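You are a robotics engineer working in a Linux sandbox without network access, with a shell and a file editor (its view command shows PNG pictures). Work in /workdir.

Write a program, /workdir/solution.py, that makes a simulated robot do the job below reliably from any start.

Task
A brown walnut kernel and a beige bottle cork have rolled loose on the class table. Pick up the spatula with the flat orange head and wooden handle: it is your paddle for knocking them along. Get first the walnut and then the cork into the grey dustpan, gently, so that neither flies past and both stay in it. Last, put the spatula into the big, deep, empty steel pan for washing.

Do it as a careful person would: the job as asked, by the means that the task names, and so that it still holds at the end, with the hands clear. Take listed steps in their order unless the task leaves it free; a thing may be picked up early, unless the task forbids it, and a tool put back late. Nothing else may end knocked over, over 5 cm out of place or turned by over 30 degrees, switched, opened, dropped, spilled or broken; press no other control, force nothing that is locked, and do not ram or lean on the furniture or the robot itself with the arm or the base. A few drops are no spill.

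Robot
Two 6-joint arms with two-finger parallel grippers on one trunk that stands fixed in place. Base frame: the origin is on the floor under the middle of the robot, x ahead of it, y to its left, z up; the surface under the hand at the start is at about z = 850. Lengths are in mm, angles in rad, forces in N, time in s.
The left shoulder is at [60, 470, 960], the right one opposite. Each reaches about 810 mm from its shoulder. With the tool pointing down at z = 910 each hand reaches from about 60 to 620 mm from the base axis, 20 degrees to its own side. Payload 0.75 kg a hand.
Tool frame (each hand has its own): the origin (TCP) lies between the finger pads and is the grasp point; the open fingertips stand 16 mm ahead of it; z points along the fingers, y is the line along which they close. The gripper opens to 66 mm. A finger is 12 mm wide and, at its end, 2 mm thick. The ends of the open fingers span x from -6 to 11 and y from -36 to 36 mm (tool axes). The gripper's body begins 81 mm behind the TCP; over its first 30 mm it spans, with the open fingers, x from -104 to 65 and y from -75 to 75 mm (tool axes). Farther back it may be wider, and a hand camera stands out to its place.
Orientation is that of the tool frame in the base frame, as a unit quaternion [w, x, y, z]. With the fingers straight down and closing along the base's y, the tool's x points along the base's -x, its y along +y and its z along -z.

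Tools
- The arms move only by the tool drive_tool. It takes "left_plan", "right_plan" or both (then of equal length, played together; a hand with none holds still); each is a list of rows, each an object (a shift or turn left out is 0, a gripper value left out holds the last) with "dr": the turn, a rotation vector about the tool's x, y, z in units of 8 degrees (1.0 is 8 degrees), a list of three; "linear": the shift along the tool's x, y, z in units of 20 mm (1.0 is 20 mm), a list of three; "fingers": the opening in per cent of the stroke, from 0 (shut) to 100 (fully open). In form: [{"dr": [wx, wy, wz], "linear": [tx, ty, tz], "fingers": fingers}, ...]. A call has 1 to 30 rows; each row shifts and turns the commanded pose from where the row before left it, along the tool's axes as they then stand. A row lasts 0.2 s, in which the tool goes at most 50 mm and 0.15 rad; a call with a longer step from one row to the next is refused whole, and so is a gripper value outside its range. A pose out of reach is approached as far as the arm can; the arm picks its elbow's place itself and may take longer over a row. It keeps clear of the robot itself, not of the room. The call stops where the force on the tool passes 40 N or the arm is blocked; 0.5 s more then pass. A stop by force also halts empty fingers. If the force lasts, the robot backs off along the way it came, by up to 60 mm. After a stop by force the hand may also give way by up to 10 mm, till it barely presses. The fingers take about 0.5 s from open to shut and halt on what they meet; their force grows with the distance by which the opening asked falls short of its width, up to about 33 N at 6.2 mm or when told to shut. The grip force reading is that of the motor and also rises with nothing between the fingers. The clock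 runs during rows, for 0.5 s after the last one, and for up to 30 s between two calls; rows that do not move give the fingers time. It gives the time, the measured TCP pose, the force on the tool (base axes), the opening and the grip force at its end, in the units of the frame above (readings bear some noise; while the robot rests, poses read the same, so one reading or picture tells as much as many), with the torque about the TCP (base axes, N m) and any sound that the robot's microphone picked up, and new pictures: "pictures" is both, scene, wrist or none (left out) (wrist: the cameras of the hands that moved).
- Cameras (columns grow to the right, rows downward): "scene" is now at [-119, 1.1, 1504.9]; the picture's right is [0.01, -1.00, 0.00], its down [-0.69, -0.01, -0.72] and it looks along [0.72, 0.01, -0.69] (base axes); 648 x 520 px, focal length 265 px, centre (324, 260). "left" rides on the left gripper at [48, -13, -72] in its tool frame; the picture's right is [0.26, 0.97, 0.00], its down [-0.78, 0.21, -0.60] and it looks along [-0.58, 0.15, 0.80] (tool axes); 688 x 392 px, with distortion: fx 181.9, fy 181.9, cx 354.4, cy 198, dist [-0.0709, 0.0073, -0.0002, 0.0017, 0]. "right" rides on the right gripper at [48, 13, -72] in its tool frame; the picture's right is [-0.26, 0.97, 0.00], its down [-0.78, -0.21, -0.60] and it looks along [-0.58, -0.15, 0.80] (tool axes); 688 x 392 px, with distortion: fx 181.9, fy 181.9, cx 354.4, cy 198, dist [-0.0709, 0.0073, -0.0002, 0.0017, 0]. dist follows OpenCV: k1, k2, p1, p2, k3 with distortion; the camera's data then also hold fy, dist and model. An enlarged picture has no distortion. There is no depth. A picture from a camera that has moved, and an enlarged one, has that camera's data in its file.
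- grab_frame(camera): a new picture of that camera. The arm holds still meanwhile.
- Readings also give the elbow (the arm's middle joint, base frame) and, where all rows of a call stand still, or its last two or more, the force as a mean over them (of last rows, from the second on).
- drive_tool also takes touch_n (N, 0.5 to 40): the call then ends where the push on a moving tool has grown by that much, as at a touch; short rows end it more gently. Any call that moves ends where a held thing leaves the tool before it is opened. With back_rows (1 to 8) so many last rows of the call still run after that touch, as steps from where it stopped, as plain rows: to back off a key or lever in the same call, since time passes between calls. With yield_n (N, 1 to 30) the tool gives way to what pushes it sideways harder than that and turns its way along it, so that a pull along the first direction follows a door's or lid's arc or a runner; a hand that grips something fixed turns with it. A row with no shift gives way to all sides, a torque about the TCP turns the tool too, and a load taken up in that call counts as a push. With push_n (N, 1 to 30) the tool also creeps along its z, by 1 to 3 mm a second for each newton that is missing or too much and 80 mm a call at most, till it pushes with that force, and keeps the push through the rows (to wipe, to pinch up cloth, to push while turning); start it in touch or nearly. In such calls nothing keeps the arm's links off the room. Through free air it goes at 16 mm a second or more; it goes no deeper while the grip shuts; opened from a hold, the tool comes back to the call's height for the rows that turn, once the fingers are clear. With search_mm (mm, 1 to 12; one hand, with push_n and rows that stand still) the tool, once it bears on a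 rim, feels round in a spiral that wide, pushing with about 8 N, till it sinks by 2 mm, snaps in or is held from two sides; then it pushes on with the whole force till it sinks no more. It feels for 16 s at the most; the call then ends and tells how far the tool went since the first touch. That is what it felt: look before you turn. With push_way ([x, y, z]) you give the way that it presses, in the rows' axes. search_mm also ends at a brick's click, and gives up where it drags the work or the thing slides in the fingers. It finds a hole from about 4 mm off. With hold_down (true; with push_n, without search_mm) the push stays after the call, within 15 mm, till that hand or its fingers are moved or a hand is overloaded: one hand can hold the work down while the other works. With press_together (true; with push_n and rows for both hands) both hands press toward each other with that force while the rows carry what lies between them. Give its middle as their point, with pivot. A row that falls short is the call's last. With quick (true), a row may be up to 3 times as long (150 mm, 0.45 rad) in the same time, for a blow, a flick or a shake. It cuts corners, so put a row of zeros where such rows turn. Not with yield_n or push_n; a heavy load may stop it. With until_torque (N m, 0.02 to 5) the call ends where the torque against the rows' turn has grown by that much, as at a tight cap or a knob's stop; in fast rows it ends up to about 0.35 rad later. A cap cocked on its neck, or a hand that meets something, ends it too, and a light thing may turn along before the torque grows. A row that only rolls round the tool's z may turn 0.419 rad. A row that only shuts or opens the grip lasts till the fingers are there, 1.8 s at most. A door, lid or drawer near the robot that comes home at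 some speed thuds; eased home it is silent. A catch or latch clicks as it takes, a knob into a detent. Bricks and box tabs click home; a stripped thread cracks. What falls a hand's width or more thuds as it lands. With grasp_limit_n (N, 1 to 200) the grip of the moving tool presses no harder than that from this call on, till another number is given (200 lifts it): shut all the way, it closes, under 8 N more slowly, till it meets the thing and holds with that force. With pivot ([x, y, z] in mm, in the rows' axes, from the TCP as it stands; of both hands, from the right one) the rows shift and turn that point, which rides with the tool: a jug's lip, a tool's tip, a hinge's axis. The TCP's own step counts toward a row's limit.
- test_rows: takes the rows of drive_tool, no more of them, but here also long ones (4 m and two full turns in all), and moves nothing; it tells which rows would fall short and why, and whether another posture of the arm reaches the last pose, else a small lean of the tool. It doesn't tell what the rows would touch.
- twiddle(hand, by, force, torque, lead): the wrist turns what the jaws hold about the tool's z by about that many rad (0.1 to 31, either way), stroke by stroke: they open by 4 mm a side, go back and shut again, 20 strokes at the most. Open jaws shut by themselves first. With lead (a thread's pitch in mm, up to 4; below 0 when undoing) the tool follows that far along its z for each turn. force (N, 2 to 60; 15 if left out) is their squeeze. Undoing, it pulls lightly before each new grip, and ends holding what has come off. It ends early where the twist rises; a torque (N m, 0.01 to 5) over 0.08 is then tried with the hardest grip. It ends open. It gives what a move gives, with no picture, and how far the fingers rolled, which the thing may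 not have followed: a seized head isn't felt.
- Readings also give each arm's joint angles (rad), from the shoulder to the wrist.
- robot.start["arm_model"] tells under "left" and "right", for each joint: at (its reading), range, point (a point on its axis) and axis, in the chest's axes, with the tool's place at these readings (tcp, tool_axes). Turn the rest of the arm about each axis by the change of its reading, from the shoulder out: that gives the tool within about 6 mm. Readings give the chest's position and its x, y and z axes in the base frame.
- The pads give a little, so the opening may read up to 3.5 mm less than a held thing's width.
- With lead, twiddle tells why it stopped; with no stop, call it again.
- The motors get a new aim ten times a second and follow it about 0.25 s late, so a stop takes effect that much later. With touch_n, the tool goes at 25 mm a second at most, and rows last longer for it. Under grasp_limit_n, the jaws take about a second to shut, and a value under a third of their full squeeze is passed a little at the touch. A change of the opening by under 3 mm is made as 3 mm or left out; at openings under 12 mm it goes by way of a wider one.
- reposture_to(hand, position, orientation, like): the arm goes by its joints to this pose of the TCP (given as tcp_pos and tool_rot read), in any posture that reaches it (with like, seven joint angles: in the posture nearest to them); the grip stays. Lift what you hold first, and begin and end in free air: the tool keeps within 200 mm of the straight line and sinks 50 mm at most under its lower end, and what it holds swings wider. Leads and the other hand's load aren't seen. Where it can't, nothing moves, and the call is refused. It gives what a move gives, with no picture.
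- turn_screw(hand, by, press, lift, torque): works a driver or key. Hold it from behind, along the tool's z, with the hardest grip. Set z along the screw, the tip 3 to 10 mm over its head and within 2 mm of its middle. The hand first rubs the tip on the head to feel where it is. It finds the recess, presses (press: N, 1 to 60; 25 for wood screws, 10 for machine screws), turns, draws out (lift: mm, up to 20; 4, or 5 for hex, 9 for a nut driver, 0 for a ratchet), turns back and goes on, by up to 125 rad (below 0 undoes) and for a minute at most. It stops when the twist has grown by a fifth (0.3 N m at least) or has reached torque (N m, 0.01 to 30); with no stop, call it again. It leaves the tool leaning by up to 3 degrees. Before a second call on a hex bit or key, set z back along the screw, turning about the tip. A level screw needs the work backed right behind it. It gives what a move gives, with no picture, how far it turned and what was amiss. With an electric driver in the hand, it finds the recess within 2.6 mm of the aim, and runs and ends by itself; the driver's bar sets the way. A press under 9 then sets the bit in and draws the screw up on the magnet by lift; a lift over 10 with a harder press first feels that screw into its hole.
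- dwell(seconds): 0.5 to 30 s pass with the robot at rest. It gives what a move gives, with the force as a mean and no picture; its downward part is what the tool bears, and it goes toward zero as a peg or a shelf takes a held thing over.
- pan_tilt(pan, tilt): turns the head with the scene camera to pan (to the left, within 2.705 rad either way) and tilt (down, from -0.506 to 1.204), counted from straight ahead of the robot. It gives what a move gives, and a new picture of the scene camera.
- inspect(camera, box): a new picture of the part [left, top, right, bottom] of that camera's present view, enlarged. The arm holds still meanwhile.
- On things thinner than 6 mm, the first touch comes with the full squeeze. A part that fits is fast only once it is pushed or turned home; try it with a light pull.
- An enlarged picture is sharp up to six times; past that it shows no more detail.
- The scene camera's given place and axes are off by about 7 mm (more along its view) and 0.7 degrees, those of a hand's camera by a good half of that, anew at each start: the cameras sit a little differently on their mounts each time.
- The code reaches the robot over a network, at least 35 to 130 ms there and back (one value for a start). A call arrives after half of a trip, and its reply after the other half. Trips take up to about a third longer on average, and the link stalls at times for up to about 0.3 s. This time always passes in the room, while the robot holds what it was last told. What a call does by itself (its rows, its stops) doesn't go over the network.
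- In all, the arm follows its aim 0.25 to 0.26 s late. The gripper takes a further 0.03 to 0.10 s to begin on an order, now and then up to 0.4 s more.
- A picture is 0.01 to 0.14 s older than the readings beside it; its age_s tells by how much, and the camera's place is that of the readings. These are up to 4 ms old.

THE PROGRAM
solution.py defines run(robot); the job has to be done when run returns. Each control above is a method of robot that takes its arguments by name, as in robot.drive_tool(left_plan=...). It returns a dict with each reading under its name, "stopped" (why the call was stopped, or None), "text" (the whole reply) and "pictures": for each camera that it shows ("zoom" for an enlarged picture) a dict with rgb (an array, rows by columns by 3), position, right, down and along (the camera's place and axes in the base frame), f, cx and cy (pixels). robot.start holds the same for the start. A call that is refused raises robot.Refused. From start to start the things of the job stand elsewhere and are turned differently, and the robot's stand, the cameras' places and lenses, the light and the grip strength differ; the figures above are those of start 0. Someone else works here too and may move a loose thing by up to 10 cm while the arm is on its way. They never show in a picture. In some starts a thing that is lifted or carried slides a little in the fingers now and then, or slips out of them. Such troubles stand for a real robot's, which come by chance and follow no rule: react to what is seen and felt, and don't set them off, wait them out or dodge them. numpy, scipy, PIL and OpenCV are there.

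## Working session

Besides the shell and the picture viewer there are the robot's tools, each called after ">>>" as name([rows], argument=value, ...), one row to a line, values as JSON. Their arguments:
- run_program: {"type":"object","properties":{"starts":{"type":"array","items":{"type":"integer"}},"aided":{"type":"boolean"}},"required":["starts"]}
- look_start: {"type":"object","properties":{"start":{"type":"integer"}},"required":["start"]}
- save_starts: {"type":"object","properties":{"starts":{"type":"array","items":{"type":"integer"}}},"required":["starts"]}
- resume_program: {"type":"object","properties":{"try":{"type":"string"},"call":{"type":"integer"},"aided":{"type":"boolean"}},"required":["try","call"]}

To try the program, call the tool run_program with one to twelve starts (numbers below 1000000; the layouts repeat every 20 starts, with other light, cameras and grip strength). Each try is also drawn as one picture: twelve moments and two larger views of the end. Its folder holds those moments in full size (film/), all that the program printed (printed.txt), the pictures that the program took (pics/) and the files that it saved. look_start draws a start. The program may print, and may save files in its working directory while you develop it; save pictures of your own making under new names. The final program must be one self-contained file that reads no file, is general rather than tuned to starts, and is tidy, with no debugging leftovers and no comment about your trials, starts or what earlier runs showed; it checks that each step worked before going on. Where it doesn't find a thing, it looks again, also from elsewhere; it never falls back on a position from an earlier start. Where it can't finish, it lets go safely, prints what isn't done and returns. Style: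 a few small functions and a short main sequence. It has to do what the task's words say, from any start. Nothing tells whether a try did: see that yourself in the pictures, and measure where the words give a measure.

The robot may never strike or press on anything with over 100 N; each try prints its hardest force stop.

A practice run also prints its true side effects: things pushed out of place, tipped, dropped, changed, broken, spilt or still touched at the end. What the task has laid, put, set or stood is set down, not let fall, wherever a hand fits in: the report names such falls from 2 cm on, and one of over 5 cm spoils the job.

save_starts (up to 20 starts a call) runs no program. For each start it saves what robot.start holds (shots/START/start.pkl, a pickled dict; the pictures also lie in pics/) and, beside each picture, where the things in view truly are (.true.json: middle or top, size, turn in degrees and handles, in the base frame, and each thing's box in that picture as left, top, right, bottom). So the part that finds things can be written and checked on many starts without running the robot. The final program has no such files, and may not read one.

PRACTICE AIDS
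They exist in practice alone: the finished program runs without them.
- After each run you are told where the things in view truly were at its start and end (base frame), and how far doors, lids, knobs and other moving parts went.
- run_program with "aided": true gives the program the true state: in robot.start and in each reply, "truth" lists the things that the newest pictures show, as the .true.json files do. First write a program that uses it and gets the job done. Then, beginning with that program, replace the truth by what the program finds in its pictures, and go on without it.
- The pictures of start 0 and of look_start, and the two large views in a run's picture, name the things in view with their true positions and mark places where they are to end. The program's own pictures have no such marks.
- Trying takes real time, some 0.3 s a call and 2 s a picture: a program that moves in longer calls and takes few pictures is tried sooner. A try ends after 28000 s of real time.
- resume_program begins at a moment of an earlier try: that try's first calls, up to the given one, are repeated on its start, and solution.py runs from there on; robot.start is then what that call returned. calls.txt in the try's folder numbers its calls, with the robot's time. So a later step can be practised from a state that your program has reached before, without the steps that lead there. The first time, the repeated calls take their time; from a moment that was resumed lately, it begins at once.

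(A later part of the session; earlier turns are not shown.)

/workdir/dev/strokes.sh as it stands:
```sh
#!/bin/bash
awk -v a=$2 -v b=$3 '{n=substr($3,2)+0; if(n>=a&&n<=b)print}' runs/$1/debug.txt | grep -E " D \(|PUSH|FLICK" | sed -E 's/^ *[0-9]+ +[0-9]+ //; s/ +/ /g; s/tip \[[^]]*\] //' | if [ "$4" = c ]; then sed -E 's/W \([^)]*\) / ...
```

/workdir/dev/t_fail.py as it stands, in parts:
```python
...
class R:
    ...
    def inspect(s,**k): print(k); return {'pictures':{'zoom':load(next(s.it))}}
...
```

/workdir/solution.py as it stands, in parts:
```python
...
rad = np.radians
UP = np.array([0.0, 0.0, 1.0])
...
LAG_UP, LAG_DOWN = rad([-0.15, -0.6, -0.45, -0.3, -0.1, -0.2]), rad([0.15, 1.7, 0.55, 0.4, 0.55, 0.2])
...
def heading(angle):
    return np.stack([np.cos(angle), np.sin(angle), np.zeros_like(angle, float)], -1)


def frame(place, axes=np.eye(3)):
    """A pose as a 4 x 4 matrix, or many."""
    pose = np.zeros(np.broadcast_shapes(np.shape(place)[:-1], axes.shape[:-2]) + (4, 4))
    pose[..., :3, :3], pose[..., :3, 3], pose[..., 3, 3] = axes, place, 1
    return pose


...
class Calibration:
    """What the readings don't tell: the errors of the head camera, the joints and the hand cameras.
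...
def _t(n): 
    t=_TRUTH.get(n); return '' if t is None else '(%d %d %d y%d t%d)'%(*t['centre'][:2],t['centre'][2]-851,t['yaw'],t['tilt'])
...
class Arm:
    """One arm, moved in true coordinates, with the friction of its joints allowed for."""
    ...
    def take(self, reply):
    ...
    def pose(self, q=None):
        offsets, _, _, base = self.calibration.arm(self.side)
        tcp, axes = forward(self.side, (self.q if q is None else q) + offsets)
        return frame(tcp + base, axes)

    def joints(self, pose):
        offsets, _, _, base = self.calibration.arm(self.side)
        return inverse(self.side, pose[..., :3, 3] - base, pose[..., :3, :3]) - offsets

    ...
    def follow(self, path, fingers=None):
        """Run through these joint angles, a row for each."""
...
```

>>> run_program(starts=[168,175,167,163], aided=true)

```text
start 168: the program ran to its end; ended at 641 s after 427 calls; force stops 0; side effects: none; picture: runs/014_start168/film.png
truly, at the start (base frame, mm): dough spatula middle [484.0, -30.0, 856.0], turned 152.0 degrees; walnut kernel middle [567.0, 173.0, 856.0], turned -123.0 degrees; dustpan middle [533.0, 352.0, 883.0], turned -1.0 degrees; bottle cork middle [558.0, 80.0, 865.0], turned 28.0 degrees; deep steel pan middle [654.0, -313.0, 901.0], turned 177.0 degrees
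truly, at the end (base frame, mm): dough spatula middle [648.0, -313.0, 860.0], turned 28.0 degrees; walnut kernel middle [603.0, 263.0, 861.0], turned -143.0 degrees; dustpan middle [531.0, 345.0, 883.0], turned -1.0 degrees; bottle cork middle [597.0, 293.0, 867.0], turned 93.0 degrees; deep steel pan middle [654.0, -313.0, 901.0], turned 177.0 degrees; lidded tub lid middle [670.0, -650.0, 916.0], turned -180.0 degrees; lidded tub middle [670.0, -650.0, 884.0], turned -180.0 degrees; baking mat middle [655.0, -605.0, 851.0], its own corners [[405.0, -265.0, 851.0], [405.0, -945.0, 851.0], [905.0, -945.0, 851.0], [905.0, -265.0, 851.0]], 100% lying open; lidded tub lid middle [680.0, 830.0, 916.0], turned -177.0 degrees; lidded tub middle [680.0, 830.0, 884.0], turned -177.0 degrees; baking mat middle [665.0, 863.0, 851.0], its own corners [[418.0, 1220.0, 851.0], [412.0, 510.0, 851.0], [912.0, 506.0, 851.0], [918.0, 1216.0, 851.0]], 100% lying open

start 175: the program ran to its end; ended at 691 s after 435 calls; force stops 0; side effects: none; picture: runs/014_start175/film.png
truly, at the start (base frame, mm): dough spatula middle [483.0, -144.0, 856.0], turned -157.0 degrees; walnut kernel middle [447.0, 25.0, 855.0], turned 140.0 degrees; dustpan middle [574.0, 252.0, 883.0], turned 174.0 degrees; bottle cork middle [578.0, 17.0, 865.0], turned -60.0 degrees; deep steel pan middle [647.0, -416.0, 901.0], turned 83.0 degrees; baking mat middle [600.0, 3.0, 851.0], its own corners [[350.0, 348.0, 851.0], [350.0, -342.0, 851.0], [850.0, -342.0, 851.0], [850.0, 348.0, 851.0]], 100% lying open
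truly, at the end (base frame, mm): dough spatula middle [642.0, -421.0, 860.0], turned 53.0 degrees; walnut kernel middle [490.0, 150.0, 862.0], turned -123.0 degrees; dustpan middle [573.0, 243.0, 884.0], turned 180.0 degrees; bottle cork middle [506.0, 194.0, 868.0], turned -117.0 degrees; deep steel pan middle [646.0, -417.0, 901.0], turned 83.0 degrees; lidded tub lid middle [620.0, -750.0, 916.0], turned -180.0 degrees; lidded tub lid middle [630.0, 730.0, 916.0], turned -177.0 degrees; baking mat middle [605.0, -705.0, 851.0], its own corners [[355.0, -365.0, 851.0], [355.0, -1045.0, 851.0], [855.0, -1045.0, 851.0], [855.0, -365.0, 851.0]], 100% lying open; lidded tub middle [620.0, -750.0, 884.0], turned -180.0 degrees; lidded tub middle [630.0, 730.0, 884.0], turned -177.0 degrees; baking mat middle [615.0, 763.0, 851.0], its own corners [[369.0, 1120.0, 851.0], [362.0, 410.0, 851.0], [862.0, 405.0, 851.0], [869.0, 1115.0, 851.0]], 100% lying open

start 167: the program ran to its end; ended at 735 s after 514 calls; force stops 0; side effects: dustpan was pushed out of place; picture: runs/014_start167/film.png
truly, at the start (base frame, mm): dough spatula middle [329.0, -95.0, 856.0], turned -53.0 degrees; dustpan middle [453.0, 290.0, 883.0], turned 172.0 degrees; bottle cork middle [606.0, 75.0, 865.0], turned 85.0 degrees; deep steel pan middle [588.0, -302.0, 901.0], turned 124.0 degrees; baking mat middle [550.0, 53.0, 851.0], its own corners [[300.0, 398.0, 851.0], [300.0, -292.0, 851.0], [800.0, -292.0, 851.0], [800.0, 398.0, 851.0]], 100% lying open
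truly, at the end (base frame, mm): dough spatula middle [440.0, -4.0, 856.0], turned 15.0 degrees; dustpan middle [746.0, 242.0, 900.0], turned 135.0 degrees; bottle cork middle [699.0, 275.0, 878.0], turned 47.0 degrees; deep steel pan middle [588.0, -302.0, 901.0], turned 124.0 degrees; lidded tub lid middle [570.0, -700.0, 916.0], turned -180.0 degrees; lidded tub middle [570.0, -700.0, 884.0], turned -180.0 degrees; baking mat middle [555.0, -655.0, 851.0], its own corners [[305.0, -317.0, 851.0], [305.0, -995.0, 851.0], [805.0, -995.0, 851.0], [803.0, -315.0, 851.0]], 100% lying open; lidded tub lid middle [580.0, 780.0, 916.0], turned -177.0 degrees; lidded tub middle [580.0, 780.0, 884.0], turned -177.0 degrees; baking mat middle [565.0, 813.0, 851.0], its own corners [[318.0, 1170.0, 851.0], [312.0, 460.0, 851.0], [812.0, 456.0, 851.0], [818.0, 1166.0, 851.0]], 100% lying open; baking spit middle [855.0, 708.0, 882.0], turned -90.0 degrees
Not done: the dustpan back in its place; the spatula into the steel pan (the dustpan's handle is out of reach)

start 163: the program ran to its end; ended at 699 s after 442 calls; force stops 0; side effects: none; picture: runs/014_start163/film.png
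truly, at the start (base frame, mm): dough spatula middle [302.0, -183.0, 856.0], turned -96.0 degrees; walnut kernel middle [339.0, 77.0, 856.0], turned 165.0 degrees; dustpan middle [588.0, 190.0, 883.0], turned 180.0 degrees; bottle cork middle [456.0, 5.0, 865.0], turned 75.0 degrees; deep steel pan middle [522.0, -263.0, 901.0], turned -157.0 degrees; baking mat middle [550.0, -47.0, 851.0], its own corners [[300.0, 298.0, 851.0], [300.0, -392.0, 851.0], [800.0, -392.0, 851.0], [800.0, 297.0, 851.0]], 100% lying open
truly, at the end (base frame, mm): dough spatula middle [517.0, -266.0, 860.0], turned -8.0 degrees; walnut kernel middle [516.0, 137.0, 860.0], turned 94.0 degrees; dustpan middle [588.0, 191.0, 883.0], turned -180.0 degrees; bottle cork middle [523.0, 109.0, 867.0], turned 94.0 degrees; deep steel pan middle [522.0, -263.0, 901.0], turned -157.0 degrees; lidded tub lid middle [580.0, 680.0, 916.0], turned -177.0 degrees; lidded tub middle [580.0, 680.0, 884.0], turned -177.0 degrees; lidded tub lid middle [570.0, -800.0, 916.0], turned -180.0 degrees; baking mat middle [565.0, 713.0, 851.0], its own corners [[319.0, 1070.0, 851.0], [312.0, 360.0, 851.0], [812.0, 356.0, 851.0], [819.0, 1065.0, 851.0]], 100% lying open; baking mat middle [555.0, -755.0, 851.0], its own corners [[305.0, -415.0, 851.0], [305.0, -1095.0, 851.0], [805.0, -1095.0, 851.0], [805.0, -415.0, 851.0]], 100% lying open; lidded tub middle [570.0, -800.0, 884.0], turned -180.0 degrees
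```

```bash
cd /workdir; dev/brief.sh 014_start167; for r in 014_start168 014_start175 014_start163; do echo $r; dev/brief.sh $r; done
```

```text
#5 D453 290 y172 
#25 D453 290 y172 s0 [2208 2415] s40 [2021 2349] s80 [1047 1454] s120 [ 724 1151] handle slid 
#46 D568 266 y171 s0 [ 740 1175] s40 [ 673 1097] gripped a65/195 
#58 D568 266 y171 Pw(478,109>-10,2 L123 d- g0) a66/197 
#87 D568 266 y171 Pw(324,99>2,10 L113 d- g0) a60/204 
#114 D568 266 y171 Pw(327,232>10,-2 L143 d-55 g0) flick (439 210 5 y-145 t167) a56/212 
#144 D754 231 63 y138 t15 s0 [ 664 1002] relay 0.96 release 
#167 D744 235 49 y135 t6 s0 [ 662 1003] gripped a68/191 
#179 D749 249 50 y137 t6 Pw(406,180>7,8 L203 d- g0) a52/195 
#208 D749 249 50 y137 t6 Pw(402,183>7,7 L213 d- g0) a45/199 
#236 D749 249 50 y137 t6 Pw(550,352>7,-7 L133 d-44 g0) a44/199 
#281 D748 245 50 y135 t6 Pc(614,29>-4,9 L125 d- g0) a44/199 
#303 D748 245 49 y135 t6 Pc(570,133>-4,9 L147 d- g0) a44/199 
#326 D747 245 49 y135 t6 Pc(487,264>7,7 L143 d- g0) a39/205 
#352 D747 245 49 y135 t6 Pc(564,402>7,-7 L163 d-68 g0) flick (626 343 15 y57 t81) a40/205 
#380 D747 244 49 y135 t6 Pc(602,369>7,-7 L113 d-19 g0) flick (656 315 23 y39 t98) a37/207 
#406 D747 244 49 y135 t6 s0 [128] relay 0.96 release 
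#421 D747 244 49 y135 t6 s0 [142] gripped STOP clock: 628.4 TROUBLE the left arm was stopped 
#433 D747 244 49 y135 t6 s0 [142] gripped STOP clock: 649.2 TROUBLE the left arm was stopped 
#445 D747 244 49 y135 t6 s0 [142] gripped a68/191 
#457 D747 244 49 y135 t6 Pc(636,344>8,-7 L73 d21 g0) a66/191 
#487 D746 242 49 y135 t6 relay 0.96 release 
#504 D746 242 49 y135 t6 TROUBLE the dustpan's handle is out of reach 
#506 D746 242 49 y135 t6 TROUBLE the dustpan's handle is out of reach 
#508 D746 242 49 y135 t6 TROUBLE the dustpan's handle is out of reach 
#510 D746 242 49 y135 t6 TROUBLE the dustpan's handle is out of reach 
#512 D746 242 49 y135 t6 TROUBLE the dustpan's handle is out of reach 
#514 D746 242 49 y135 t6 END real 2219
014_start168

#5 D533 352 y-1 
#25 D533 352 y-1 s0 [1888 2482] s40 [1099 1394] s80 [ 772 1086] handle slid 
#41 D452 345 y0 s0 [ 834 1056] relay 0.24 gripped release 
#67 D452 345 y0 s0 [ 843 1064] gripped a70/191 
#86 D452 345 y0 Pw(530,172>10,-0 L53 d- g0) a72/192 
#107 D452 345 y0 Pw(571,143>9,4 L125 d- g0) a71/192 
#133 D452 345 y0 Pw(708,198>-7,7 L70 d- g0) a72/192 
#156 D452 345 y0 Pw(692,265>-10,0 L153 d-65 g0) a70/192 
#200 D451 345 y-1 Pc(557,49>0,10 L83 d- g0) a71/192 
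#225 D450 345 y-1 Pc(531,128>9,4 L170 d- g0) a72/192 
#251 D448 346 y0 Pc(662,205>9,4 L35 d- g0) a70/192 
#275 D448 346 y0 Pc(728,204>-7,7 L98 d- g0) a71/192 
#297 D448 346 y0 Pc(678,286>-10,0 L143 d-56 g0) flick (615 290 19 y46 t36) a72/193 
#326 D442 348 y-2 Pc(637,291>-10,0 L113 d-22 g0) a70/192 
#364 D442 347 y-2 relay 0.53 release 
#381 D442 347 y-2 handle slid 
#396 D531 345 y-1 gripped a90/191 
#408 D531 345 y-1 release washed 1.03 [-3.   0.4  0. ] 
#427 D531 345 y-1 END real 1904
014_start175

#5 D574 252 y174 
#25 D574 252 y174 s0 [1173 1421] s40 [720 996] handle slid 
#43 D605 247 y175 s0 [ 727 1005] s40 [655 946] relay 0.93 gripped release 
#70 D603 240 y176 s0 [747 976] s40 [669 921] gripped a60/192 
#83 D603 240 y176 Pw(472,2>-9,5 L80 d- g0) a57/199 
#110 D603 240 y176 Pw(379,18>1,10 L143 d- g0) a48/200 
#136 D603 240 y176 Pw(374,179>10,-1 L143 d-51 g0) flick (527 156 9 y-120 t17) a46/200 
#182 D610 244 y179 Pc(606,2>-9,5 L125 d- g0) a33/200 
#215 D610 243 y178 s0 [724] relay 0.95 release 
#234 D610 242 y-180 s0 [708] gripped a68/190 
#246 D611 243 y-180 Pc(503,39>-9,4 L102 d- g0) a62/197 
#271 D612 247 33 y-179 t1 Pc(404,65>-0,10 L113 d- g0) a56/205 
#295 D612 247 33 y-179 t1 Pc(366,188>10,0 L163 d-74 g0) flick (452 188 14 y-74 t87) a53/205 
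#322 D616 248 33 y-178 Pc(421,187>10,0 L113 d-24 g0) a47/209 
#362 D617 248 33 y-178 relay 0.95 release 
#387 D617 248 33 y-178 handle slid 
#403 D572 244 33 y179 t1 gripped a90/193 
#415 D573 243 33 y180 t1 release washed 1.06 [-2.5 -0.3  0. ] 
#435 D573 243 33 y180 t1 END real 1991
014_start163

#5 D588 190 y180 
#25 D588 190 y180 s0 [433 713] gripped a56/192 
#43 D587 190 y-180 Pw(315,57>7,7 L84 d- g0) a53/193 
#62 D587 190 y-180 Pw(351,130>10,0 L153 d-63 g0) flick (411 133 5 y84 t19) a49/200 
#94 D593 192 y-179 Pw(378,133>10,0 L133 d-42 g0) flick (416 130 5 y91 t18) a49/206 
#123 D597 194 y-178 Pw(385,129>10,0 L133 d-41 g0) flick (422 129 5 y81 t18) a46/206 
#153 D601 196 y-176 Pw(390,128>10,1 L133 d-43 g0) flick (434 130 5 y86 t19) a42/206 
#183 D606 198 y-175 Pw(403,129>10,1 L123 d-34 g0) a42/209 
#227 D607 199 y-175 Pc(487,-5>-9,4 L58 d- g0) TROUBLE the left arm can't reach that far a26/202 
#238 D607 199 y-175 s0 [687] relay 0.94 release 
#254 D608 200 y-175 s0 [681] gripped a67/191 
#266 D608 200 y-175 Pc(486,-4>-9,4 L58 d- g0) a55/193 
#290 D608 201 y-175 Pc(416,-9>-1,10 L93 d- g0) a56/200 
#310 D608 201 y-175 Pc(372,107>10,1 L163 d-71 g0) flick (458 99 19 y76 t41) a50/206 
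#341 D616 204 y-171 Pc(436,99>10,2 L113 d-20 g0) a45/207 
#383 D617 205 y-171 relay 0.92 release 
#401 D617 205 y-171 handle slid 
#415 D589 191 y-179 gripped a81/193 
#427 D588 191 y-180 release washed 1.04 [-2.4 -0.9  0. ] 
#442 D588 191 y-180 END real 2027
```

```bash
cd /workdir && for r in 014_start168 014_start167; do echo $r; grep -E " touch|touched| down " runs/$r/debug.txt | sed -E 's/^ *[0-9]+ +[0-9]+ //; s/ +/ /g; s/tip \[[^]]*\] //; s/ W \(.*//' | tr '\n' ' ' | sed -E 's/(down [a-z]+ low [^c]*cerr \[[^]]*\])/\1\n/g' | sed -E 's/#[0-9]+ touch/t/g; s/(walnut|cork) //g'; done
```

```text
014_start168
t 4 -0.61 ted low -0.8 true 0 cerr [ 1. 1.3 -1.1] #97 down low 4.0 true 5 cerr [ 1.8 1.4 -1.4]
 t 4 -1.51 t 8 -2.92 ted low -3.0 true -1 cerr [ 0. 0.8 -1.4] #120 down low 1.1 true 3 cerr [ 0.2 0.5 -1.4]
 t 4 0.35 ted low 0.2 true 3 cerr [ 1.4 0.2 -2.2] #143 down low 4.1 true 6 cerr [ 1.1 1.3 -2.3]
 t 4 -0.99 ted low -1.1 true 0 cerr [-0.7 1. -1.5] #166 down low 2.6 true 4 cerr [-0.2 1.4 -1.8]
 t 4 -1.38 ted low -1.4 true 0 cerr [ 0.6 -0.4 -1.9] #215 down low 2.6 true 4 cerr [ 0.7 0.6 -1.6]
 t 4 -0.87 ted low -1.2 true 0 cerr [ 1.3 0.9 -1.4] #236 down low 5.0 true 6 cerr [ 1. 1.8 -1.4]
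 t 4 -1.52 t 8 -1.1 ted low -1.4 true 0 cerr [ 1.1 2.3 -1.6] #266 down low 5.3 true 7 cerr [ 1. 1.8 -1.1]
 t 4 -1.1 ted low -1.5 true 0 cerr [ 1.2 0.7 -1.6] #285 down low 4.9 true 6 cerr [ 1.5 0.7 -1.5]
 t 4 -0.12 ted low -0.4 true 0 cerr [ 0.1 0.4 -0.6] #310 down low 5.5 true 7 cerr [ 1. 1.1 -0.9]
 t 4 -0.8 ted low -0.6 true 0 cerr [ 0.2 0.3 -1.1] #336 down low 5.5 true 6 cerr [-0.4 1.6 -1. ]
 014_start167
t 4 -3.77 t 8 -3.81 ted low -3.9 true 0 cerr [-0. 4. -4.3] #74 down low 0.3 true 5 cerr [ 0.6 4.1 -4.1]
 t 4 -2.66 t 8 -2.87 ted low -3.0 true 0 cerr [-1.7 0.2 -3.4] #102 down low 1.2 true 4 cerr [-2. 0.6 -3.3]
 t 4 5.46 ted low 5.1 true 0 cerr [1.5 1.7 4.9] #125 down low 10.6 true 5 cerr [1.3 1.8 5.2]
 t 4 2.86 ted low 2.7 true 9 cerr [-11.1 -9.5 -3.6] #191 down low 6.6 true 12 cerr [-11.5 -10.7 -3.8]
 t 4 2.9 ted low 2.2 true 0 cerr [0.3 2.9 2.4] #219 down low 8.3 true 6 cerr [0.2 1.9 1.9]
 t 4 -1.26 ted low -1.4 true 0 cerr [-1.8 2.4 -1.8] #248 down low 3.5 true 5 cerr [-1.7 2.8 -2. ]
 t 4 -0.42 ted low -0.8 true 0 cerr [-0.3 0.5 -1.4] #291 down low 4.9 true 6 cerr [-1. 1.2 -1.6]
 t 4 -0.94 ted low -1.1 true 0 cerr [-0.2 1. -1.4] #313 down low 4.2 true 5 cerr [-0.7 1. -1.3]
 t 4 7.89 ted low 7.2 true 0 cerr [0.1 3.7 7.3] #338 down low 13.0 true 6 cerr [0.7 3.3 7.6]
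 t 4 1.68 ted low 1.6 true 0 cerr [-2.1 1.3 1.2] #364 down low 6.9 true 6 cerr [-1.7 2.1 1.5]
 t 4 4.17 ted low 4.2 true -1 cerr [-0. 1.3 5.1] #390 down low 10.1 true 5 cerr [-0.9 0.8 4.7]
 t 4 1.48 ted low 6.6 true 8 cerr [-1. 2.2 -0.9] #468 down low 13.3 true 14 cerr [-1.2 1.9 -1.1]
 
```

```bash
cd /workdir && awk '{n=substr($3,2)+0; if(n>=112&&n<=145)print}' runs/014_start167/debug.txt | cut -c1-220; sed -n 118,146p runs/014_start167/calls.txt | cut -c1-200; ls runs/014_start167/pics | sed -n 1,400p | awk -F_ '$1>=120 && $1<=146'
```

```text
 541  214 #112 seat fit 10.32 [13.5  0.8  0.4] 0.0 match 0.72
 541  214 #112 seat angle 59.7 pad [-203.5   -0.8    2. ] gap 14.9
 544  214 #114 dustpan 0.68
 545  214 #114 pan 0.57
 545  214 #114 things walnut 0.89 0.94 [16.7 67.2 66.9] 0.11 0.03 [355.8 226.9] 0.83
 545  214 #114 things cork 1.29 1.08 [10.4 47.5 70.4] 0.22 0.0 [606.7  79.2] 1.15
 545  214 #114 SCENE dp [565.7 266.6] -9 (568 266 32 y171 t0) pan [ 583.6 -295.4] 124 (588 -302 50 y124 t0) sp None (477 641 207 y93 t30)
 545  214 #114        walnut [357.3 227.6] in dp [-28.5 -70.4] (362 225 5 y167 t19) cork [601.6  78.7] in dp [ 235.7 -180.3] (606 75 14 y85 t0)
 546  214 #114 PUSH walnut [326.6 232.3] [ 9.9 -1.5] 143.0 depth -55.47 87.53 gap 0
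 546  214 #114 travel left [ 69. -25. 124. -60.  58. -99.] 0.43
 572  227 #117 sight left 189 204 4.2
 575  227 #118 bared [0.0, 0.0, 0.0, 0.0]
 575  227 #118 seat fit 14.53 [12.3  0.3  1.1] 0.93 match 0.87
 586  233 #122 touch 4 5.46
 588  233 #123     touched walnut tip [333. 228.] low 5.1 true 0 cerr [1.5 1.7 4.9] W (362 225 5 y167 t19) C (606 75 14 y85 t0) D (568 266 32 y171 t0)
 593  234 #125     down walnut tip [324.7 233.4] low 10.6 true 5 cerr [1.3 1.8 5.2] W (362 225 5 y167 t19) C (606 75 14 y85 t0) D (568 266 32 y171 t0)
 600  235 #128     d-36 walnut tip [344.8 228.4] low 9.7 true 5 cerr [1.  1.9 5.3] W (362 225 5 y167 t19) C (606 75 14 y85 t0) D (568 266 32 y171 t0)
 605  236 #130     d-30 walnut tip [351.4 228.1] low 9.6 true 4 cerr [1.5 2.1 5.1] W (368 225 5 y171 t18) C (606 75 14 y85 t0) D (568 266 32 y171 t0)
 611  238 #132     d-24 walnut tip [358.  226.5] low 9.8 true 4 cerr [1.8 1.7 5.4] W (373 226 5 y179 t17) C (606 75 14 y85 t0) D (568 266 32 y171 t0)
 615  238 #134     d-18 walnut tip [363.4 227.4] low 10.8 true 5 cerr [1.5 2.1 5.3] W (379 225 5 y178 t16) C (606 75 14 y85 t0) D (568 266 32 y171 t0)
 622  240 #136     d-12 walnut tip [369.7 226.6] low 10.4 true 5 cerr [1.9 2.2 5. ] W (439 210 5 y-145 t167) C (605 59 15 y78 t0) D (752 202 88 y151 t15)
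 622  240 #136 FLICK
 628  241 #138     flicked walnut tip [389.8 222.6] low 34.8 true 26 cerr [1.6 2.5 8.4] W (439 210 5 y-145 t167) C (605 59 15 y78 t0) D (754 231 63 y138 t15)
 630  242 #139 travel left [-14.  18.  55.   0. 107.  76.] 0.4
 649  251 #142 seat fit 14.1 [22.1  0.3  1.2] 0.09 match 0.53
 649  251 #142 seat angle 55.9 pad [-212.1   -0.3    1.2] gap 14.9
 652  251 #144 dustpan 0.45
 653  251 #144 pan 0.54
 653  251 #144 things walnut 1.81 0.99 [19.  71.5 64. ] 0.08 0.0 [428.8 210.3] 0.92
 653  251 #144 things cork 1.2 1.15 [10.3 46.7 71. ] 0.2 0.03 [607.4  62.6] 1.14
 653  251 #144 SCENE dp [758.  219.6] -48 (754 231 63 y138 t15) pan [ 586.8 -300.2] -56 (588 -302 50 y124 t0) sp None (477 648 199 y93 t33)
 653  251 #144        walnut [430.5 210.9] in dp [ -40.8 -249.5] (439 210 5 y-145 t167) cork [602.3  62.1] in dp [ 184.6 -221.1] (605 59 15 y78 t0)
 655  251 #144 shift 0 [ 664. 1002.]
 655  251 #144 relay 0.96
 655  251 #144 travel left [ 60.  40.  49. -14.  76.  44.] 0.22
118 228.1 s inspect
119 229.1 s drive_tool
120 230.2 s drive_tool
121 231.4 s drive_tool
122 232.7 s drive_tool
123 232.8 s grab_frame
124 233.8 s drive_tool
125 233.8 s grab_frame
126 233.8 s inspect
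127 235.3 s drive_tool
128 235.3 s inspect
129 236.4 s drive_tool
130 236.4 s inspect
131 237.5 s drive_tool
132 237.6 s inspect
133 238.4 s drive_tool
134 238.4 s inspect
135 239.5 s drive_tool
136 239.6 s inspect
137 240.8 s drive_tool
138 240.8 s grab_frame
139 241.8 s drive_tool
140 248.5 s drive_tool
141 251.1 s drive_tool
142 251.1 s grab_frame
143 251.3 s inspect
144 251.4 s inspect
145 260.6 s drive_tool
146 260.6 s grab_frame
124_left.json
124_left.png
135_left.json
135_left.png
136_zoom.json
136_zoom.png
137_zoom.json
137_zoom.png
141_left.json
141_left.png
142_zoom.json
142_zoom.png
```

```bash
cd /workdir && ls runs/014_start167/pics | grep png | tr '\n' ' ' | cut -c1-1500; echo; grep -l '"clock"\|time' runs/014_start167/pics/*.json | head -2; cat runs/014_start167/pics/136_zoom.json | head -c 600; ls runs/014_start167/film
```

```text
000_left.png 000_right.png 000_scene.png 001_scene.png 004_zoom.png 005_zoom.png 008_left.png 011_left.png 016_left.png 022_right.png 025_right.png 030_right.png 034_zoom.png 035_zoom.png 038_left.png 039_zoom.png 059_zoom.png 060_zoom.png 063_left.png 064_zoom.png 072_left.png 073_zoom.png 074_zoom.png 078_left.png 079_zoom.png 086_left.png 092_left.png 105_left.png 106_zoom.png 107_zoom.png 110_left.png 111_zoom.png 117_left.png 124_left.png 135_left.png 136_zoom.png 137_zoom.png 141_left.png 142_zoom.png 147_left.png 149_left.png 150_zoom.png 152_zoom.png 154_zoom.png 156_zoom.png 158_zoom.png 161_zoom.png 163_left.png 167_left.png 168_zoom.png 169_zoom.png 172_left.png 173_zoom.png 189_left.png 193_zoom.png 194_zoom.png 197_left.png 198_zoom.png 205_left.png 206_zoom.png 207_zoom.png 211_left.png 212_zoom.png 216_left.png 220_left.png 237_left.png 238_zoom.png 239_zoom.png 242_left.png 243_zoom.png 249_left.png 251_left.png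 267_left.png 268_zoom.png 269_zoom.png 271_left.png 272_zoom.png 276_left.png 282_left.png 283_zoom.png 285_zoom.png 287_zoom.png 289_zoom.png 291_zoom.png 293_zoom.png 295_zoom.png 297_zoom.png 299_zoom.png 301_zoom.png 303_zoom.png 305_zoom.png 307_zoom.png 309_zoom.png 314_left.png 315_zoom.png 316_zoom.png 318_left.png 319_zoom.png 324_left.png 326_left.png 337_left.png 338_zoom.png 339_zoom.png 341_left.png 342_zoom.png 347_left.png 349_left.png 361_left.png 362_zoom.png 363_zoom.png 366_left.png 367_zoom.png 373_left.png 376_left.png 389_left.png

{"position": [-118.8, 0.1, 1492.8], "right": [0.0013, -1.0, 0.0], "down": [-0.7503, -0.001, -0.6611], "along": [0.6611, 0.0009, -0.7503], "f": 795.9, "cx": 640.0, "cy": 261.6, "age_s": 0.037}00_0s.png
01_25s.png
02_52s.png
03_98s.png
04_135s.png
05_178s.png
06_227s.png
07_291s.png
08_365s.png
09_483s.png
10_605s.png
11_735s.png
```

```bash
cd /workdir && python3 - <<'E'
from PIL import Image
import numpy as np
P='runs/014_start167/pics/'
ims=[Image.open(P+n+'_zoom.png').convert('RGB') for n in ('150','152','154','156','158','161')]
print(ims[0].size)
W=Image.new('RGB',(1620,866))
for i,im in enumerate(ims): W.paste(im.resize((540,433)),(i%3*540,i//3*433))
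W.save('v/a.png')
E
```

```text
(648, 520)
```

View /workdir/v/a.png

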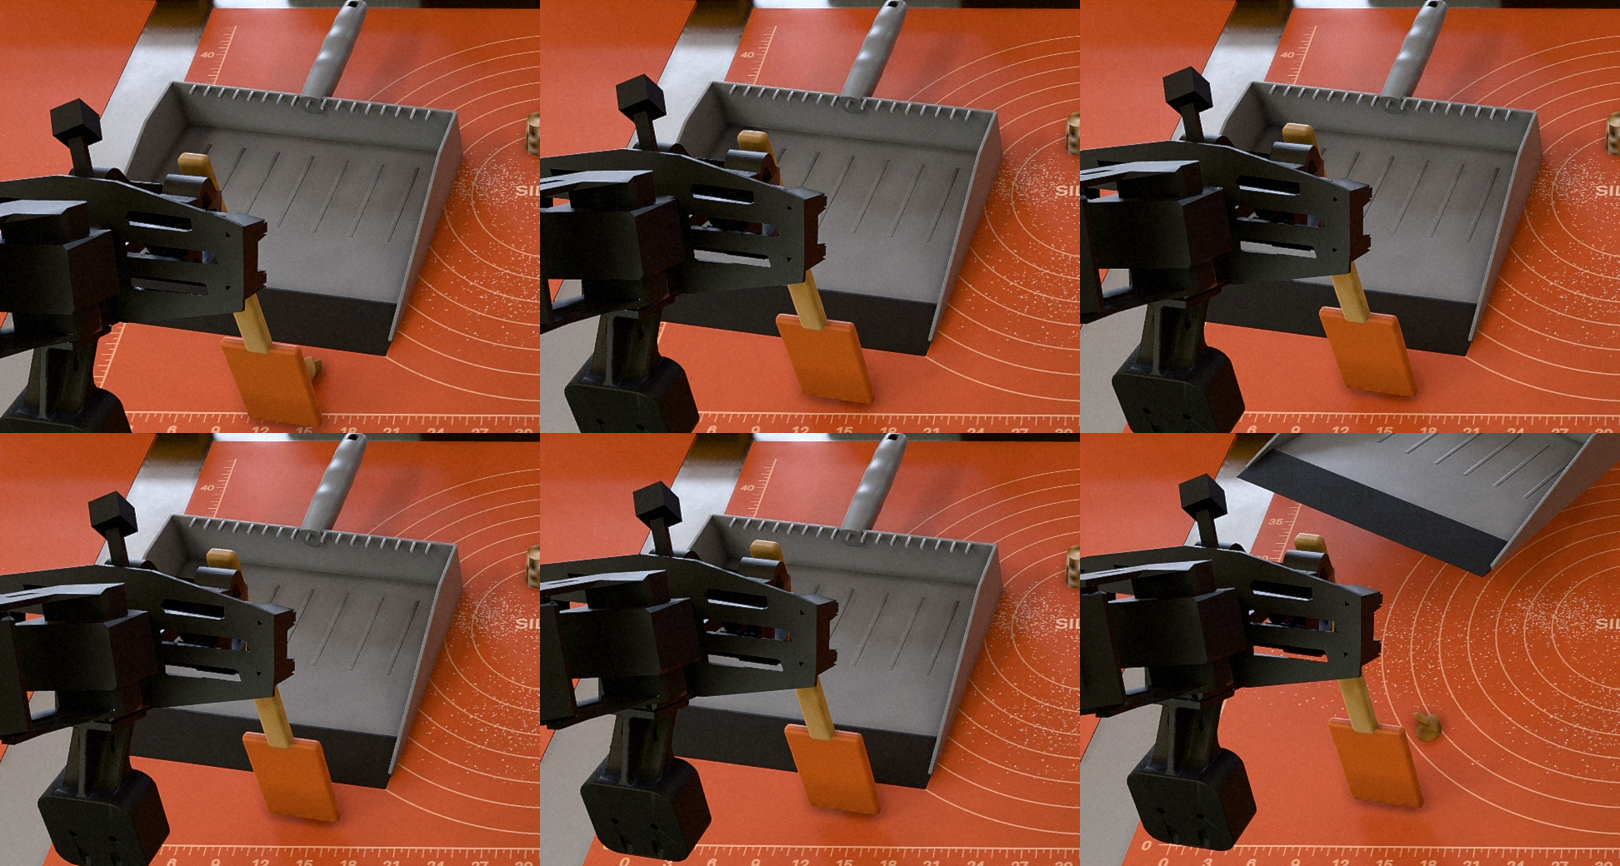

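```bash
cd /workdir && awk '/#42[1-9] |#43[0-3] /{p=1} /#43[4-9] /{p=0} p' runs/014_start167/debug.txt | cut -c1-260
```

```text
1867  613 #421 dustpan 0.45
1868  613 #421 pan 0.53
1868  613 #421 fit [0.93, 0.2, 0.16]
1868  613 #421 fit [0.98, 0.45, 1.0]
1868  613 #421 things cork 2.97 1.32 [10.4 38.7 62. ] 0.31 0.0 [665.9 324.7] 1.33
1868  613 #421 things walnut 1.48 1.12 [17.6 65.7 59.2] 0.08 0.0 [660.9 262.4] 1.29
1868  613 #421 SCENE dp [765.  251.1] -40 (747 244 49 y135 t6) pan [ 587.3 -301.9] -55 (588 -302 50 y124 t0) sp (array([480.7,  66.4]), 13) (481 63 5 y13 t0)
1868  613 #421        walnut [663.3 263.2] in dp [ 85.6 -55.7] (656 257 19 y-144 t174) cork [660.3 322.4] in dp [ 45.4 -12.1] (656 314 23 y39 t98)
1870  613 #421 shift 0 [142.]
1870  613 #421 travel left [ 57.  36.  65. -19.  72.  73.] 0.18
1883  621 #423 sight left 134 139 0.3
1885  621 #424 bared [0.0, 0.0, 0.0, 0.0]
1885  621 #424 fit [0.95, 0.42, 0.16]
1885  621 #424 take 1.0 0.0 [0.  0.1 0. ] 0.2
1895  626 #428 gripped 14.9 33.4 [0.8 0.8 1.8]
1902  628 #429 STOP clock: 628.4
left_tcp_pos: [410.9, 45.7, 918.0]
left_tool_rot: [0.169, -0.093, 0.981, 0.015]
left_contact_force: [-5.1, 7.9, -2.0]
left_wrist_torque: [-0.33, -0.07, -0.11]
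left_finger_gap: 0.0
left_grip_force: 25.0
left_joint angles: [0.993, 0.642, 0.0, 1.124, -0.33, 1.258, 1.267]
left_elbow: [184.0, 280.0, 1165.1]
right_tcp_pos: [486.6, -576.2, 1106.5]
right_tool_rot: [-0.009, 0.708, 0.706, -0.004]
right_contact_force: [0.1, -0.1, 0.1]
right_wrist_torque: [-0.01, -0.05, -0.01]
right_finger_gap: 65.9
right_grip_force: 0.1
right_joint angles: [-0.246, 0.335, 0.0, 0.956, 0.003, 1.869, 1.328]
right_elbow: [209.9, -508.1, 1223.9]
left joints allow a turn about the tool's z of: [4.189, -1.745]
chest position: [0.0, 0.0, 960.1]
chest axes: [[1.0, 0.0, 0.0], [0.0, 1.0, 0.0], [0.0, 0.0, 1.0]]
head pan, tilt: [0.002, 0.848]
stopped in row 6 (left hand): the held thing left the tool; the commanded pose is now the measured one
1903  629 #430 TROUBLE the left arm was stopped
1904  629 #430 travel left [-14.  18.  55.   0. 107.  76.] 0.19
1914  634 #433 dustpan 0.45
1914  634 #433 pan 0.53
1914  634 #433 fit [0.92, 0.18, 0.16]
1914  634 #433 fit [0.98, 0.44, 1.0]
1915  634 #433 things cork 2.87 1.3 [10.3 38.7 62.3] 0.3 0.0 [665.7 324.8] 1.33
1915  634 #433 things walnut 1.54 1.15 [17.6 65.6 59.4] 0.08 0.0 [661.1 262.6] 1.29
1915  634 #433 SCENE dp [765.  251.1] -40 (747 244 49 y135 t6) pan [ 587.4 -302. ] -55 (588 -302 50 y124 t0) sp (array([478.8,  64.6]), 13) (480 61 5 y13 t0)
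1915  634 #433        walnut [663.6 263.4] in dp [ 85.6 -55.3] (656 257 19 y-144 t174) cork [660.2 322.6] in dp [ 45.2 -11.9] (656 314 23 y39 t98)
1916  634 #433 shift 0 [142.]
1916  634 #433 travel left [ 57.  37.  64. -19.  72.  73.] 0.18
```

```bash
cd /workdir && dev/strokes.sh 014_start163 60 215 | cut -c1-150; dev/brief.sh 013_start163 | head -12
```

```text
#62 PUSH walnut [351.4 130.1] [10. 0.1] 153.0 depth -62.91 90.09 gap 0
#71 touched walnut low 5.5 true 0 cerr [2.4 2.7 5.4] W (383 128 5 y133 t19) D (587 190 32 y-180 t0)
#74 down walnut low 11.2 true 7 cerr [1.2 2.9 4.9] W (383 127 5 y133 t20) D (587 190 32 y-180 t0)
#78 d-35 walnut low 9.0 true 4 cerr [2. 3.3 4.6] W (392 126 6 y110 t21) D (587 190 32 y-180 t0)
#80 d-29 walnut low 9.4 true 4 cerr [1.6 3.6 4.9] W (395 130 6 y89 t21) D (587 190 32 y-180 t0)
#82 d-23 walnut low 9.2 true 4 cerr [2.1 3.9 4.8] W (402 130 6 y88 t21) D (587 190 32 y-180 t0)
#84 d-17 walnut low 10.7 true 6 cerr [2.1 3.1 5.3] W (407 133 5 y86 t21) D (588 190 32 y-180 t0)
#86 d-11 walnut low 12.2 true 7 cerr [2.1 3.1 4.8] W (414 133 7 y91 t33) D (593 192 32 y-179 t0)
#86 FLICK
#88 flicked walnut low 34.3 true 29 cerr [2. 3.1 4.9] W (411 133 5 y84 t19) D (593 192 32 y-179 t0)
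#94 PUSH walnut [378.5 132.8] [10. 0.2] 133.0 depth -42.41 90.59 gap 0
#102 touched walnut low 4.6 true 0 cerr [2.1 2.8 4.5] W (411 133 5 y84 t19) D (593 192 32 y-179 t0)
#105 down walnut low 8.4 true 4 cerr [2.3 2.5 4. ] W (411 133 5 y85 t19) D (593 192 32 y-179 t0)
#109 d-30 walnut low 8.4 true 4 cerr [1.8 2.4 4.1] W (411 133 5 y85 t19) D (593 192 32 y-179 t0)
#111 d-24 walnut low 8.3 true 4 cerr [1.6 2.4 4.9] W (411 133 5 y85 t19) D (593 192 32 y-179 t0)
#113 d-18 walnut low 8.1 true 4 cerr [1.9 3. 3.6] W (413 131 5 y87 t21) D (593 192 32 y-179 t0)
#115 d-12 walnut low 9.5 true 5 cerr [2.1 3.4 4.2] W (417 132 6 y90 t25) D (596 193 32 y-178 t0)
#115 FLICK
#117 flicked walnut low 34.8 true 31 cerr [2.3 2.5 4.4] W (416 130 5 y91 t18) D (597 194 32 y-178 t0)
#123 PUSH walnut [384.7 129.4] [10. 0.4] 133.0 depth -41.15 91.85 gap 0
#131 touched walnut low -0.2 true 0 cerr [ 1.6 3.1 -0.5] W (416 130 5 y91 t18) D (597 194 32 y-178 t0)
#134 down walnut low 4.2 true 4 cerr [ 1.8 3.4 -0.2] W (416 130 5 y91 t18) D (597 194 32 y-178 t0)
#137 d-35 walnut low 4.6 true 5 cerr [ 2.1 3.6 -0.9] W (416 130 5 y91 t18) D (597 194 32 y-178 t0)
#139 d-29 walnut low 4.9 true 5 cerr [ 1.5 3.9 -0.5] W (416 130 5 y91 t18) D (597 194 32 y-178 t0)
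#141 d-23 walnut low 5.0 true 5 cerr [ 1.7 3.3 -0.4] W (416 130 5 y91 t18) D (597 194 32 y-178 t0)
#143 d-17 walnut low 4.7 true 5 cerr [ 2. 3.8 -0.7] W (419 130 5 y89 t22) D (598 194 32 y-178 t0)
#145 d-11 walnut low 5.1 true 5 cerr [ 1.6 3.1 -0.2] W (424 129 6 y91 t27) D (601 196 32 y-177 t0)
#145 FLICK
#147 flicked walnut low 28.0 true 28 cerr [ 1.9 3.6 -0.5] W (422 129 5 y81 t18) D (601 196 32 y-176 t0)
#153 PUSH walnut [389.8 127.7] [10. 0.7] 133.0 depth -42.56 90.44 gap 0
#161 touched walnut low 0.8 true 0 cerr [2.3 2.7 0.4] W (422 129 5 y81 t18) D (601 196 32 y-176 t0)
#164 down walnut low 6.0 true 6 cerr [1.2 2.7 0.6] W (422 129 5 y81 t19) D (601 196 32 y-176 t0)
#168 d-30 walnut low 6.5 true 6 cerr [1.7 3.6 0.1] W (422 129 5 y81 t19) D (601 196 32 y-176 t0)
#170 d-24 walnut low 6.5 true 6 cerr [1.9 2.6 0.1] W (422 129 5 y81 t19) D (601 196 32 y-176 t0)
#172 d-18 walnut low 5.6 true 5 cerr [2.2 3.7 0.2] W (424 130 5 y90 t22) D (601 196 32 y-176 t0)
#174 d-12 walnut low 6.6 true 6 cerr [1. 3.2 0.1] W (430 128 5 y91 t24) D (606 198 32 y-175 t0)
#174 FLICK
#176 flicked walnut low 29.0 true 29 cerr [1.7 2.7 0.7] W (434 130 5 y86 t19) D (606 198 32 y-175 t0)
#183 PUSH walnut [403.2 128.9] [10. 0.9] 123.0 depth -34.34 88.66 gap 0
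#192 touched walnut low 0.5 true 0 cerr [2. 3.1 0.1] W (434 130 5 y87 t19) D (606 198 32 y-175 t0)
#195 down walnut low 4.4 true 4 cerr [ 2.1 2.3 -0. ] W (434 129 5 y87 t20) D (606 199 32 y-175 t0)
#198 d-28 walnut low 6.7 true 6 cerr [2.2 2.8 0.2] W (434 129 5 y87 t19) D (606 199 32 y-175 t0)
#200 d-22 walnut low 6.5 true 6 cerr [1.4 2.6 0. ] W (434 129 5 y88 t20) D (606 199 32 y-175 t0)
#202 d-16 walnut low 6.3 true 6 cerr [ 1.8 3. -0. ] W (434 129 5 y88 t20) D (606 199 32 y-175 t0)
#204 d-10 walnut low 5.5 true 5 cerr [ 2.3 2.9 -0. ] W (437 130 5 y86 t18) D (606 199 32 y-175 t0)
#206 d-4 walnut low 7.5 true 7 cerr [1.4 2.9 0.1] W (444 131 6 y84 t13) D (606 199 32 y-175 t0)
#208 d10 walnut low 8.3 true 8 cerr [ 1.8 3.2 -0.1] W (459 132 8 y84 t13) D (606 199 32 y-175 t0)
#210 d24 walnut low 10.4 true 10 cerr [ 1.6 2.9 -0. ] W (473 132 11 y84 t13) D (607 199 32 y-175 t0)
#212 d38 walnut low 11.9 true 12 cerr [1.9 3.4 0.5] W (485 134 12 y96 t33) D (607 199 32 y-175 t0)
#214 d52 walnut low 11.7 true 12 cerr [2. 3.1 0.2] W (499 136 9 y90 t18) D (607 199 32 y-175 t0)

#5 D588 190 y180 
#25 D588 190 y180 s0 [433 713] gripped a53/191 
#40 D588 190 y180 Pw(315,58>7,7 L84 d- g4) a50/198 
#57 D588 190 y180 Pw(347,127>10,0 L153 d-67 g4) flick (424 137 11 y118 t84) a48/203 
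#82 D595 193 y-178 Pw(380,133>10,0 L133 d-43 g4) a56/202 
#130 D597 193 y-178 Pw(382,135>10,0 L133 d-44 g4) flick (421 138 5 y79 t20) a55/202 
#156 D600 195 y-177 Pw(388,137>10,1 L133 d-42 g1) flick (444 140 7 y84 t13) a49/205 
#185 D604 197 y-176 Pw(414,141>10,1 L113 d-20 g1) flick (463 140 9 y85 t13) a48/205 
#211 D611 198 y-175 Pw(434,142>10,1 L93 d-7 g1) a42/206 
#242 D613 199 y-175 Pc(486,-4>-9,4 L58 d- g1) a38/206 
#261 D614 199 y-175 s0 [548] relay 0.95 release 
```

```bash
cd /workdir && cat build.sh && cat > dev/e8.py <<'E'

def run(robot):
    ECHO=True
    arm=Arm(robot,'left',Calibration()); P=arm.pose(); way=heading(rad(WAYDEG)); side=np.cross(UP,way)
    def at(a,u=0,s=0): return frame(way*a+UP*u+side*s)@P
    arm.way=np.clip((arm.q-arm.joints(at(-12,-1)))/rad(0.1),-1,1)
    arm.aim=arm.q-arm.lag.mean(0)-arm.way*(arm.lag[1]-arm.lag[0])/2
    def show(tag):
        robot.inspect(camera='scene',box=[180,150,340,280]); d=(arm.pose()-P)[:3,3]
        print(tag,'at %.1f up %.1f'%(d@way,d[2]),'W',_t('walnut kernel'),'C',_t('bottle cork'),'D',_t('dustpan'))
    show('start')
    for part in SHAPE:
        arm.follow(arm.joints(np.array([at(*p) for p in part]))); show(part[-1])
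E
mk(){ printf "WAYDEG=$1\nSHAPE=$2\n" > /tmp/par.py; cat /tmp/par.py dev/e8.py > /tmp/ex.py; ./build.sh /tmp/ex.py; }; declare -f mk > dev/mk.sh; mk 1 "[[(6,6),(15,12),(27,15),(38,12)]]"; tail -25 solution.py | head -8
```

```text
#!/bin/bash
cd /workdir; cat src/a_geom.py dev/dbg.py src/b_arm.py src/c_fit.py src/d_plan.py src/e_job.py $1 dev/tail.py > solution.py; python3 -c "exec(open('solution.py').read())"
        try:
            job.let_go()
        except (Trouble, robot.Refused) as trouble:
            troubles.append(trouble)
        print("Not done:", "; ".join(undone), *(f"({trouble})" for trouble in troubles[-1:]))
WAYDEG=1
SHAPE=[[(6,6),(15,12),(27,15),(38,12)]]
```

>>> resume_program(try="runs/014_start163", call=115, aided=true)

```text
start 163: the program crashed; ended at 197 s after 0 calls; force stops 0; side effects: dough spatula is still touched; picture: runs/015_start163/film.png
truly, at the start (base frame, mm): dough spatula middle [302.0, -183.0, 856.0], turned -96.0 degrees; walnut kernel middle [339.0, 77.0, 856.0], turned 165.0 degrees; dustpan middle [588.0, 190.0, 883.0], turned 180.0 degrees; bottle cork middle [456.0, 5.0, 865.0], turned 75.0 degrees; deep steel pan middle [522.0, -263.0, 901.0], turned -157.0 degrees; baking mat middle [550.0, -47.0, 851.0], its own corners [[300.0, 298.0, 851.0], [300.0, -392.0, 851.0], [800.0, -392.0, 851.0], [800.0, 297.0, 851.0]], 100% lying open
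truly, at the end (base frame, mm): dough spatula middle [405.0, 130.0, 974.0], turned -113.0 degrees; walnut kernel middle [417.0, 132.0, 857.0], turned 90.0 degrees; dustpan middle [596.0, 193.0, 883.0], turned -178.0 degrees; bottle cork middle [456.0, 5.0, 865.0], turned 75.0 degrees; deep steel pan middle [522.0, -263.0, 901.0], turned -157.0 degrees; lidded tub lid middle [570.0, -800.0, 916.0], turned -180.0 degrees; baking mat middle [555.0, -755.0, 851.0], its own corners [[305.0, -415.0, 851.0], [305.0, -1095.0, 851.0], [805.0, -1095.0, 851.0], [805.0, -415.0, 851.0]], 100% lying open; baking mat middle [550.0, -47.0, 851.0], its own corners [[300.0, 297.0, 851.0], [300.0, -392.0, 851.0], [800.0, -392.0, 851.0], [800.0, 297.0, 851.0]], 100% lying open; lidded tub middle [570.0, -800.0, 884.0], turned -180.0 degrees
Traceback (most recent call last):
  File "solution.py", line 1301, in run
    try: _run(_Spy(robot))
         ~~~~^^^^^^^^^^^^^
  File "solution.py", line 1289, in run
    arm=Arm(robot,'left',Calibration()); P=arm.pose(); way=heading(rad(WAYDEG)); side=np.cross(UP,way)
  File "solution.py", line 330, in __init__
    view = View.of(robot.start["pictures"][side])
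                   ~~~~~~~~~~~~~~~~~~~~~~~^^^^^^
KeyError: 'left'
```

>>> resume_program(try="runs/014_start163", call=86, aided=true)

```text
start 163: the program crashed; ended at 159 s after 0 calls; force stops 0; side effects: dough spatula is still touched; picture: runs/016_start163/film.png
truly, at the start (base frame, mm): dough spatula middle [302.0, -183.0, 856.0], turned -96.0 degrees; walnut kernel middle [339.0, 77.0, 856.0], turned 165.0 degrees; dustpan middle [588.0, 190.0, 883.0], turned 180.0 degrees; bottle cork middle [456.0, 5.0, 865.0], turned 75.0 degrees; deep steel pan middle [522.0, -263.0, 901.0], turned -157.0 degrees; baking mat middle [550.0, -47.0, 851.0], its own corners [[300.0, 298.0, 851.0], [300.0, -392.0, 851.0], [800.0, -392.0, 851.0], [800.0, 297.0, 851.0]], 100% lying open
truly, at the end (base frame, mm): dough spatula middle [401.0, 127.0, 976.0], turned -91.0 degrees; walnut kernel middle [414.0, 133.0, 858.0], turned 91.0 degrees; dustpan middle [593.0, 192.0, 883.0], turned -179.0 degrees; bottle cork middle [456.0, 5.0, 865.0], turned 75.0 degrees; deep steel pan middle [522.0, -263.0, 901.0], turned -157.0 degrees; lidded tub lid middle [570.0, -800.0, 916.0], turned -180.0 degrees; baking mat middle [550.0, -47.0, 851.0], its own corners [[300.0, 297.0, 851.0], [300.0, -392.0, 851.0], [800.0, -392.0, 851.0], [800.0, 297.0, 851.0]], 100% lying open; baking mat middle [555.0, -755.0, 851.0], its own corners [[305.0, -415.0, 851.0], [305.0, -1095.0, 851.0], [805.0, -1095.0, 851.0], [805.0, -415.0, 851.0]], 100% lying open; lidded tub middle [570.0, -800.0, 884.0], turned -180.0 degrees
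Traceback (most recent call last):
  File "solution.py", line 1301, in run
    try: _run(_Spy(robot))
         ~~~~^^^^^^^^^^^^^
  File "solution.py", line 1289, in run
    arm=Arm(robot,'left',Calibration()); P=arm.pose(); way=heading(rad(WAYDEG)); side=np.cross(UP,way)
  File "solution.py", line 330, in __init__
    view = View.of(robot.start["pictures"][side])
                   ~~~~~~~~~~~~~~~~~~~~~~~^^^^^^
KeyError: 'left'
```

```bash
cd /workdir && python3 - <<'E'
s=open('dev/e8.py').read()
s=s.replace("arm=Arm(robot,'left',Calibration()); P=","arm=Arm.__new__(Arm); arm.robot,arm.side,arm.calibration=robot,'left',Calibration(); arm.take(robot.start); arm.lag=np.array([LAG_DOWN,LAG_UP]); P=")
open('dev/e8.py','w').write(s)
E
. dev/mk.sh; mk 1 "[[(6,6),(15,12),(27,15),(38,12)]]"; grep -n "Arm.__new__" solution.py | cut -c1-80
```

```text
1289:    arm=Arm.__new__(Arm); arm.robot,arm.side,arm.calibration=robot,'left',C
```

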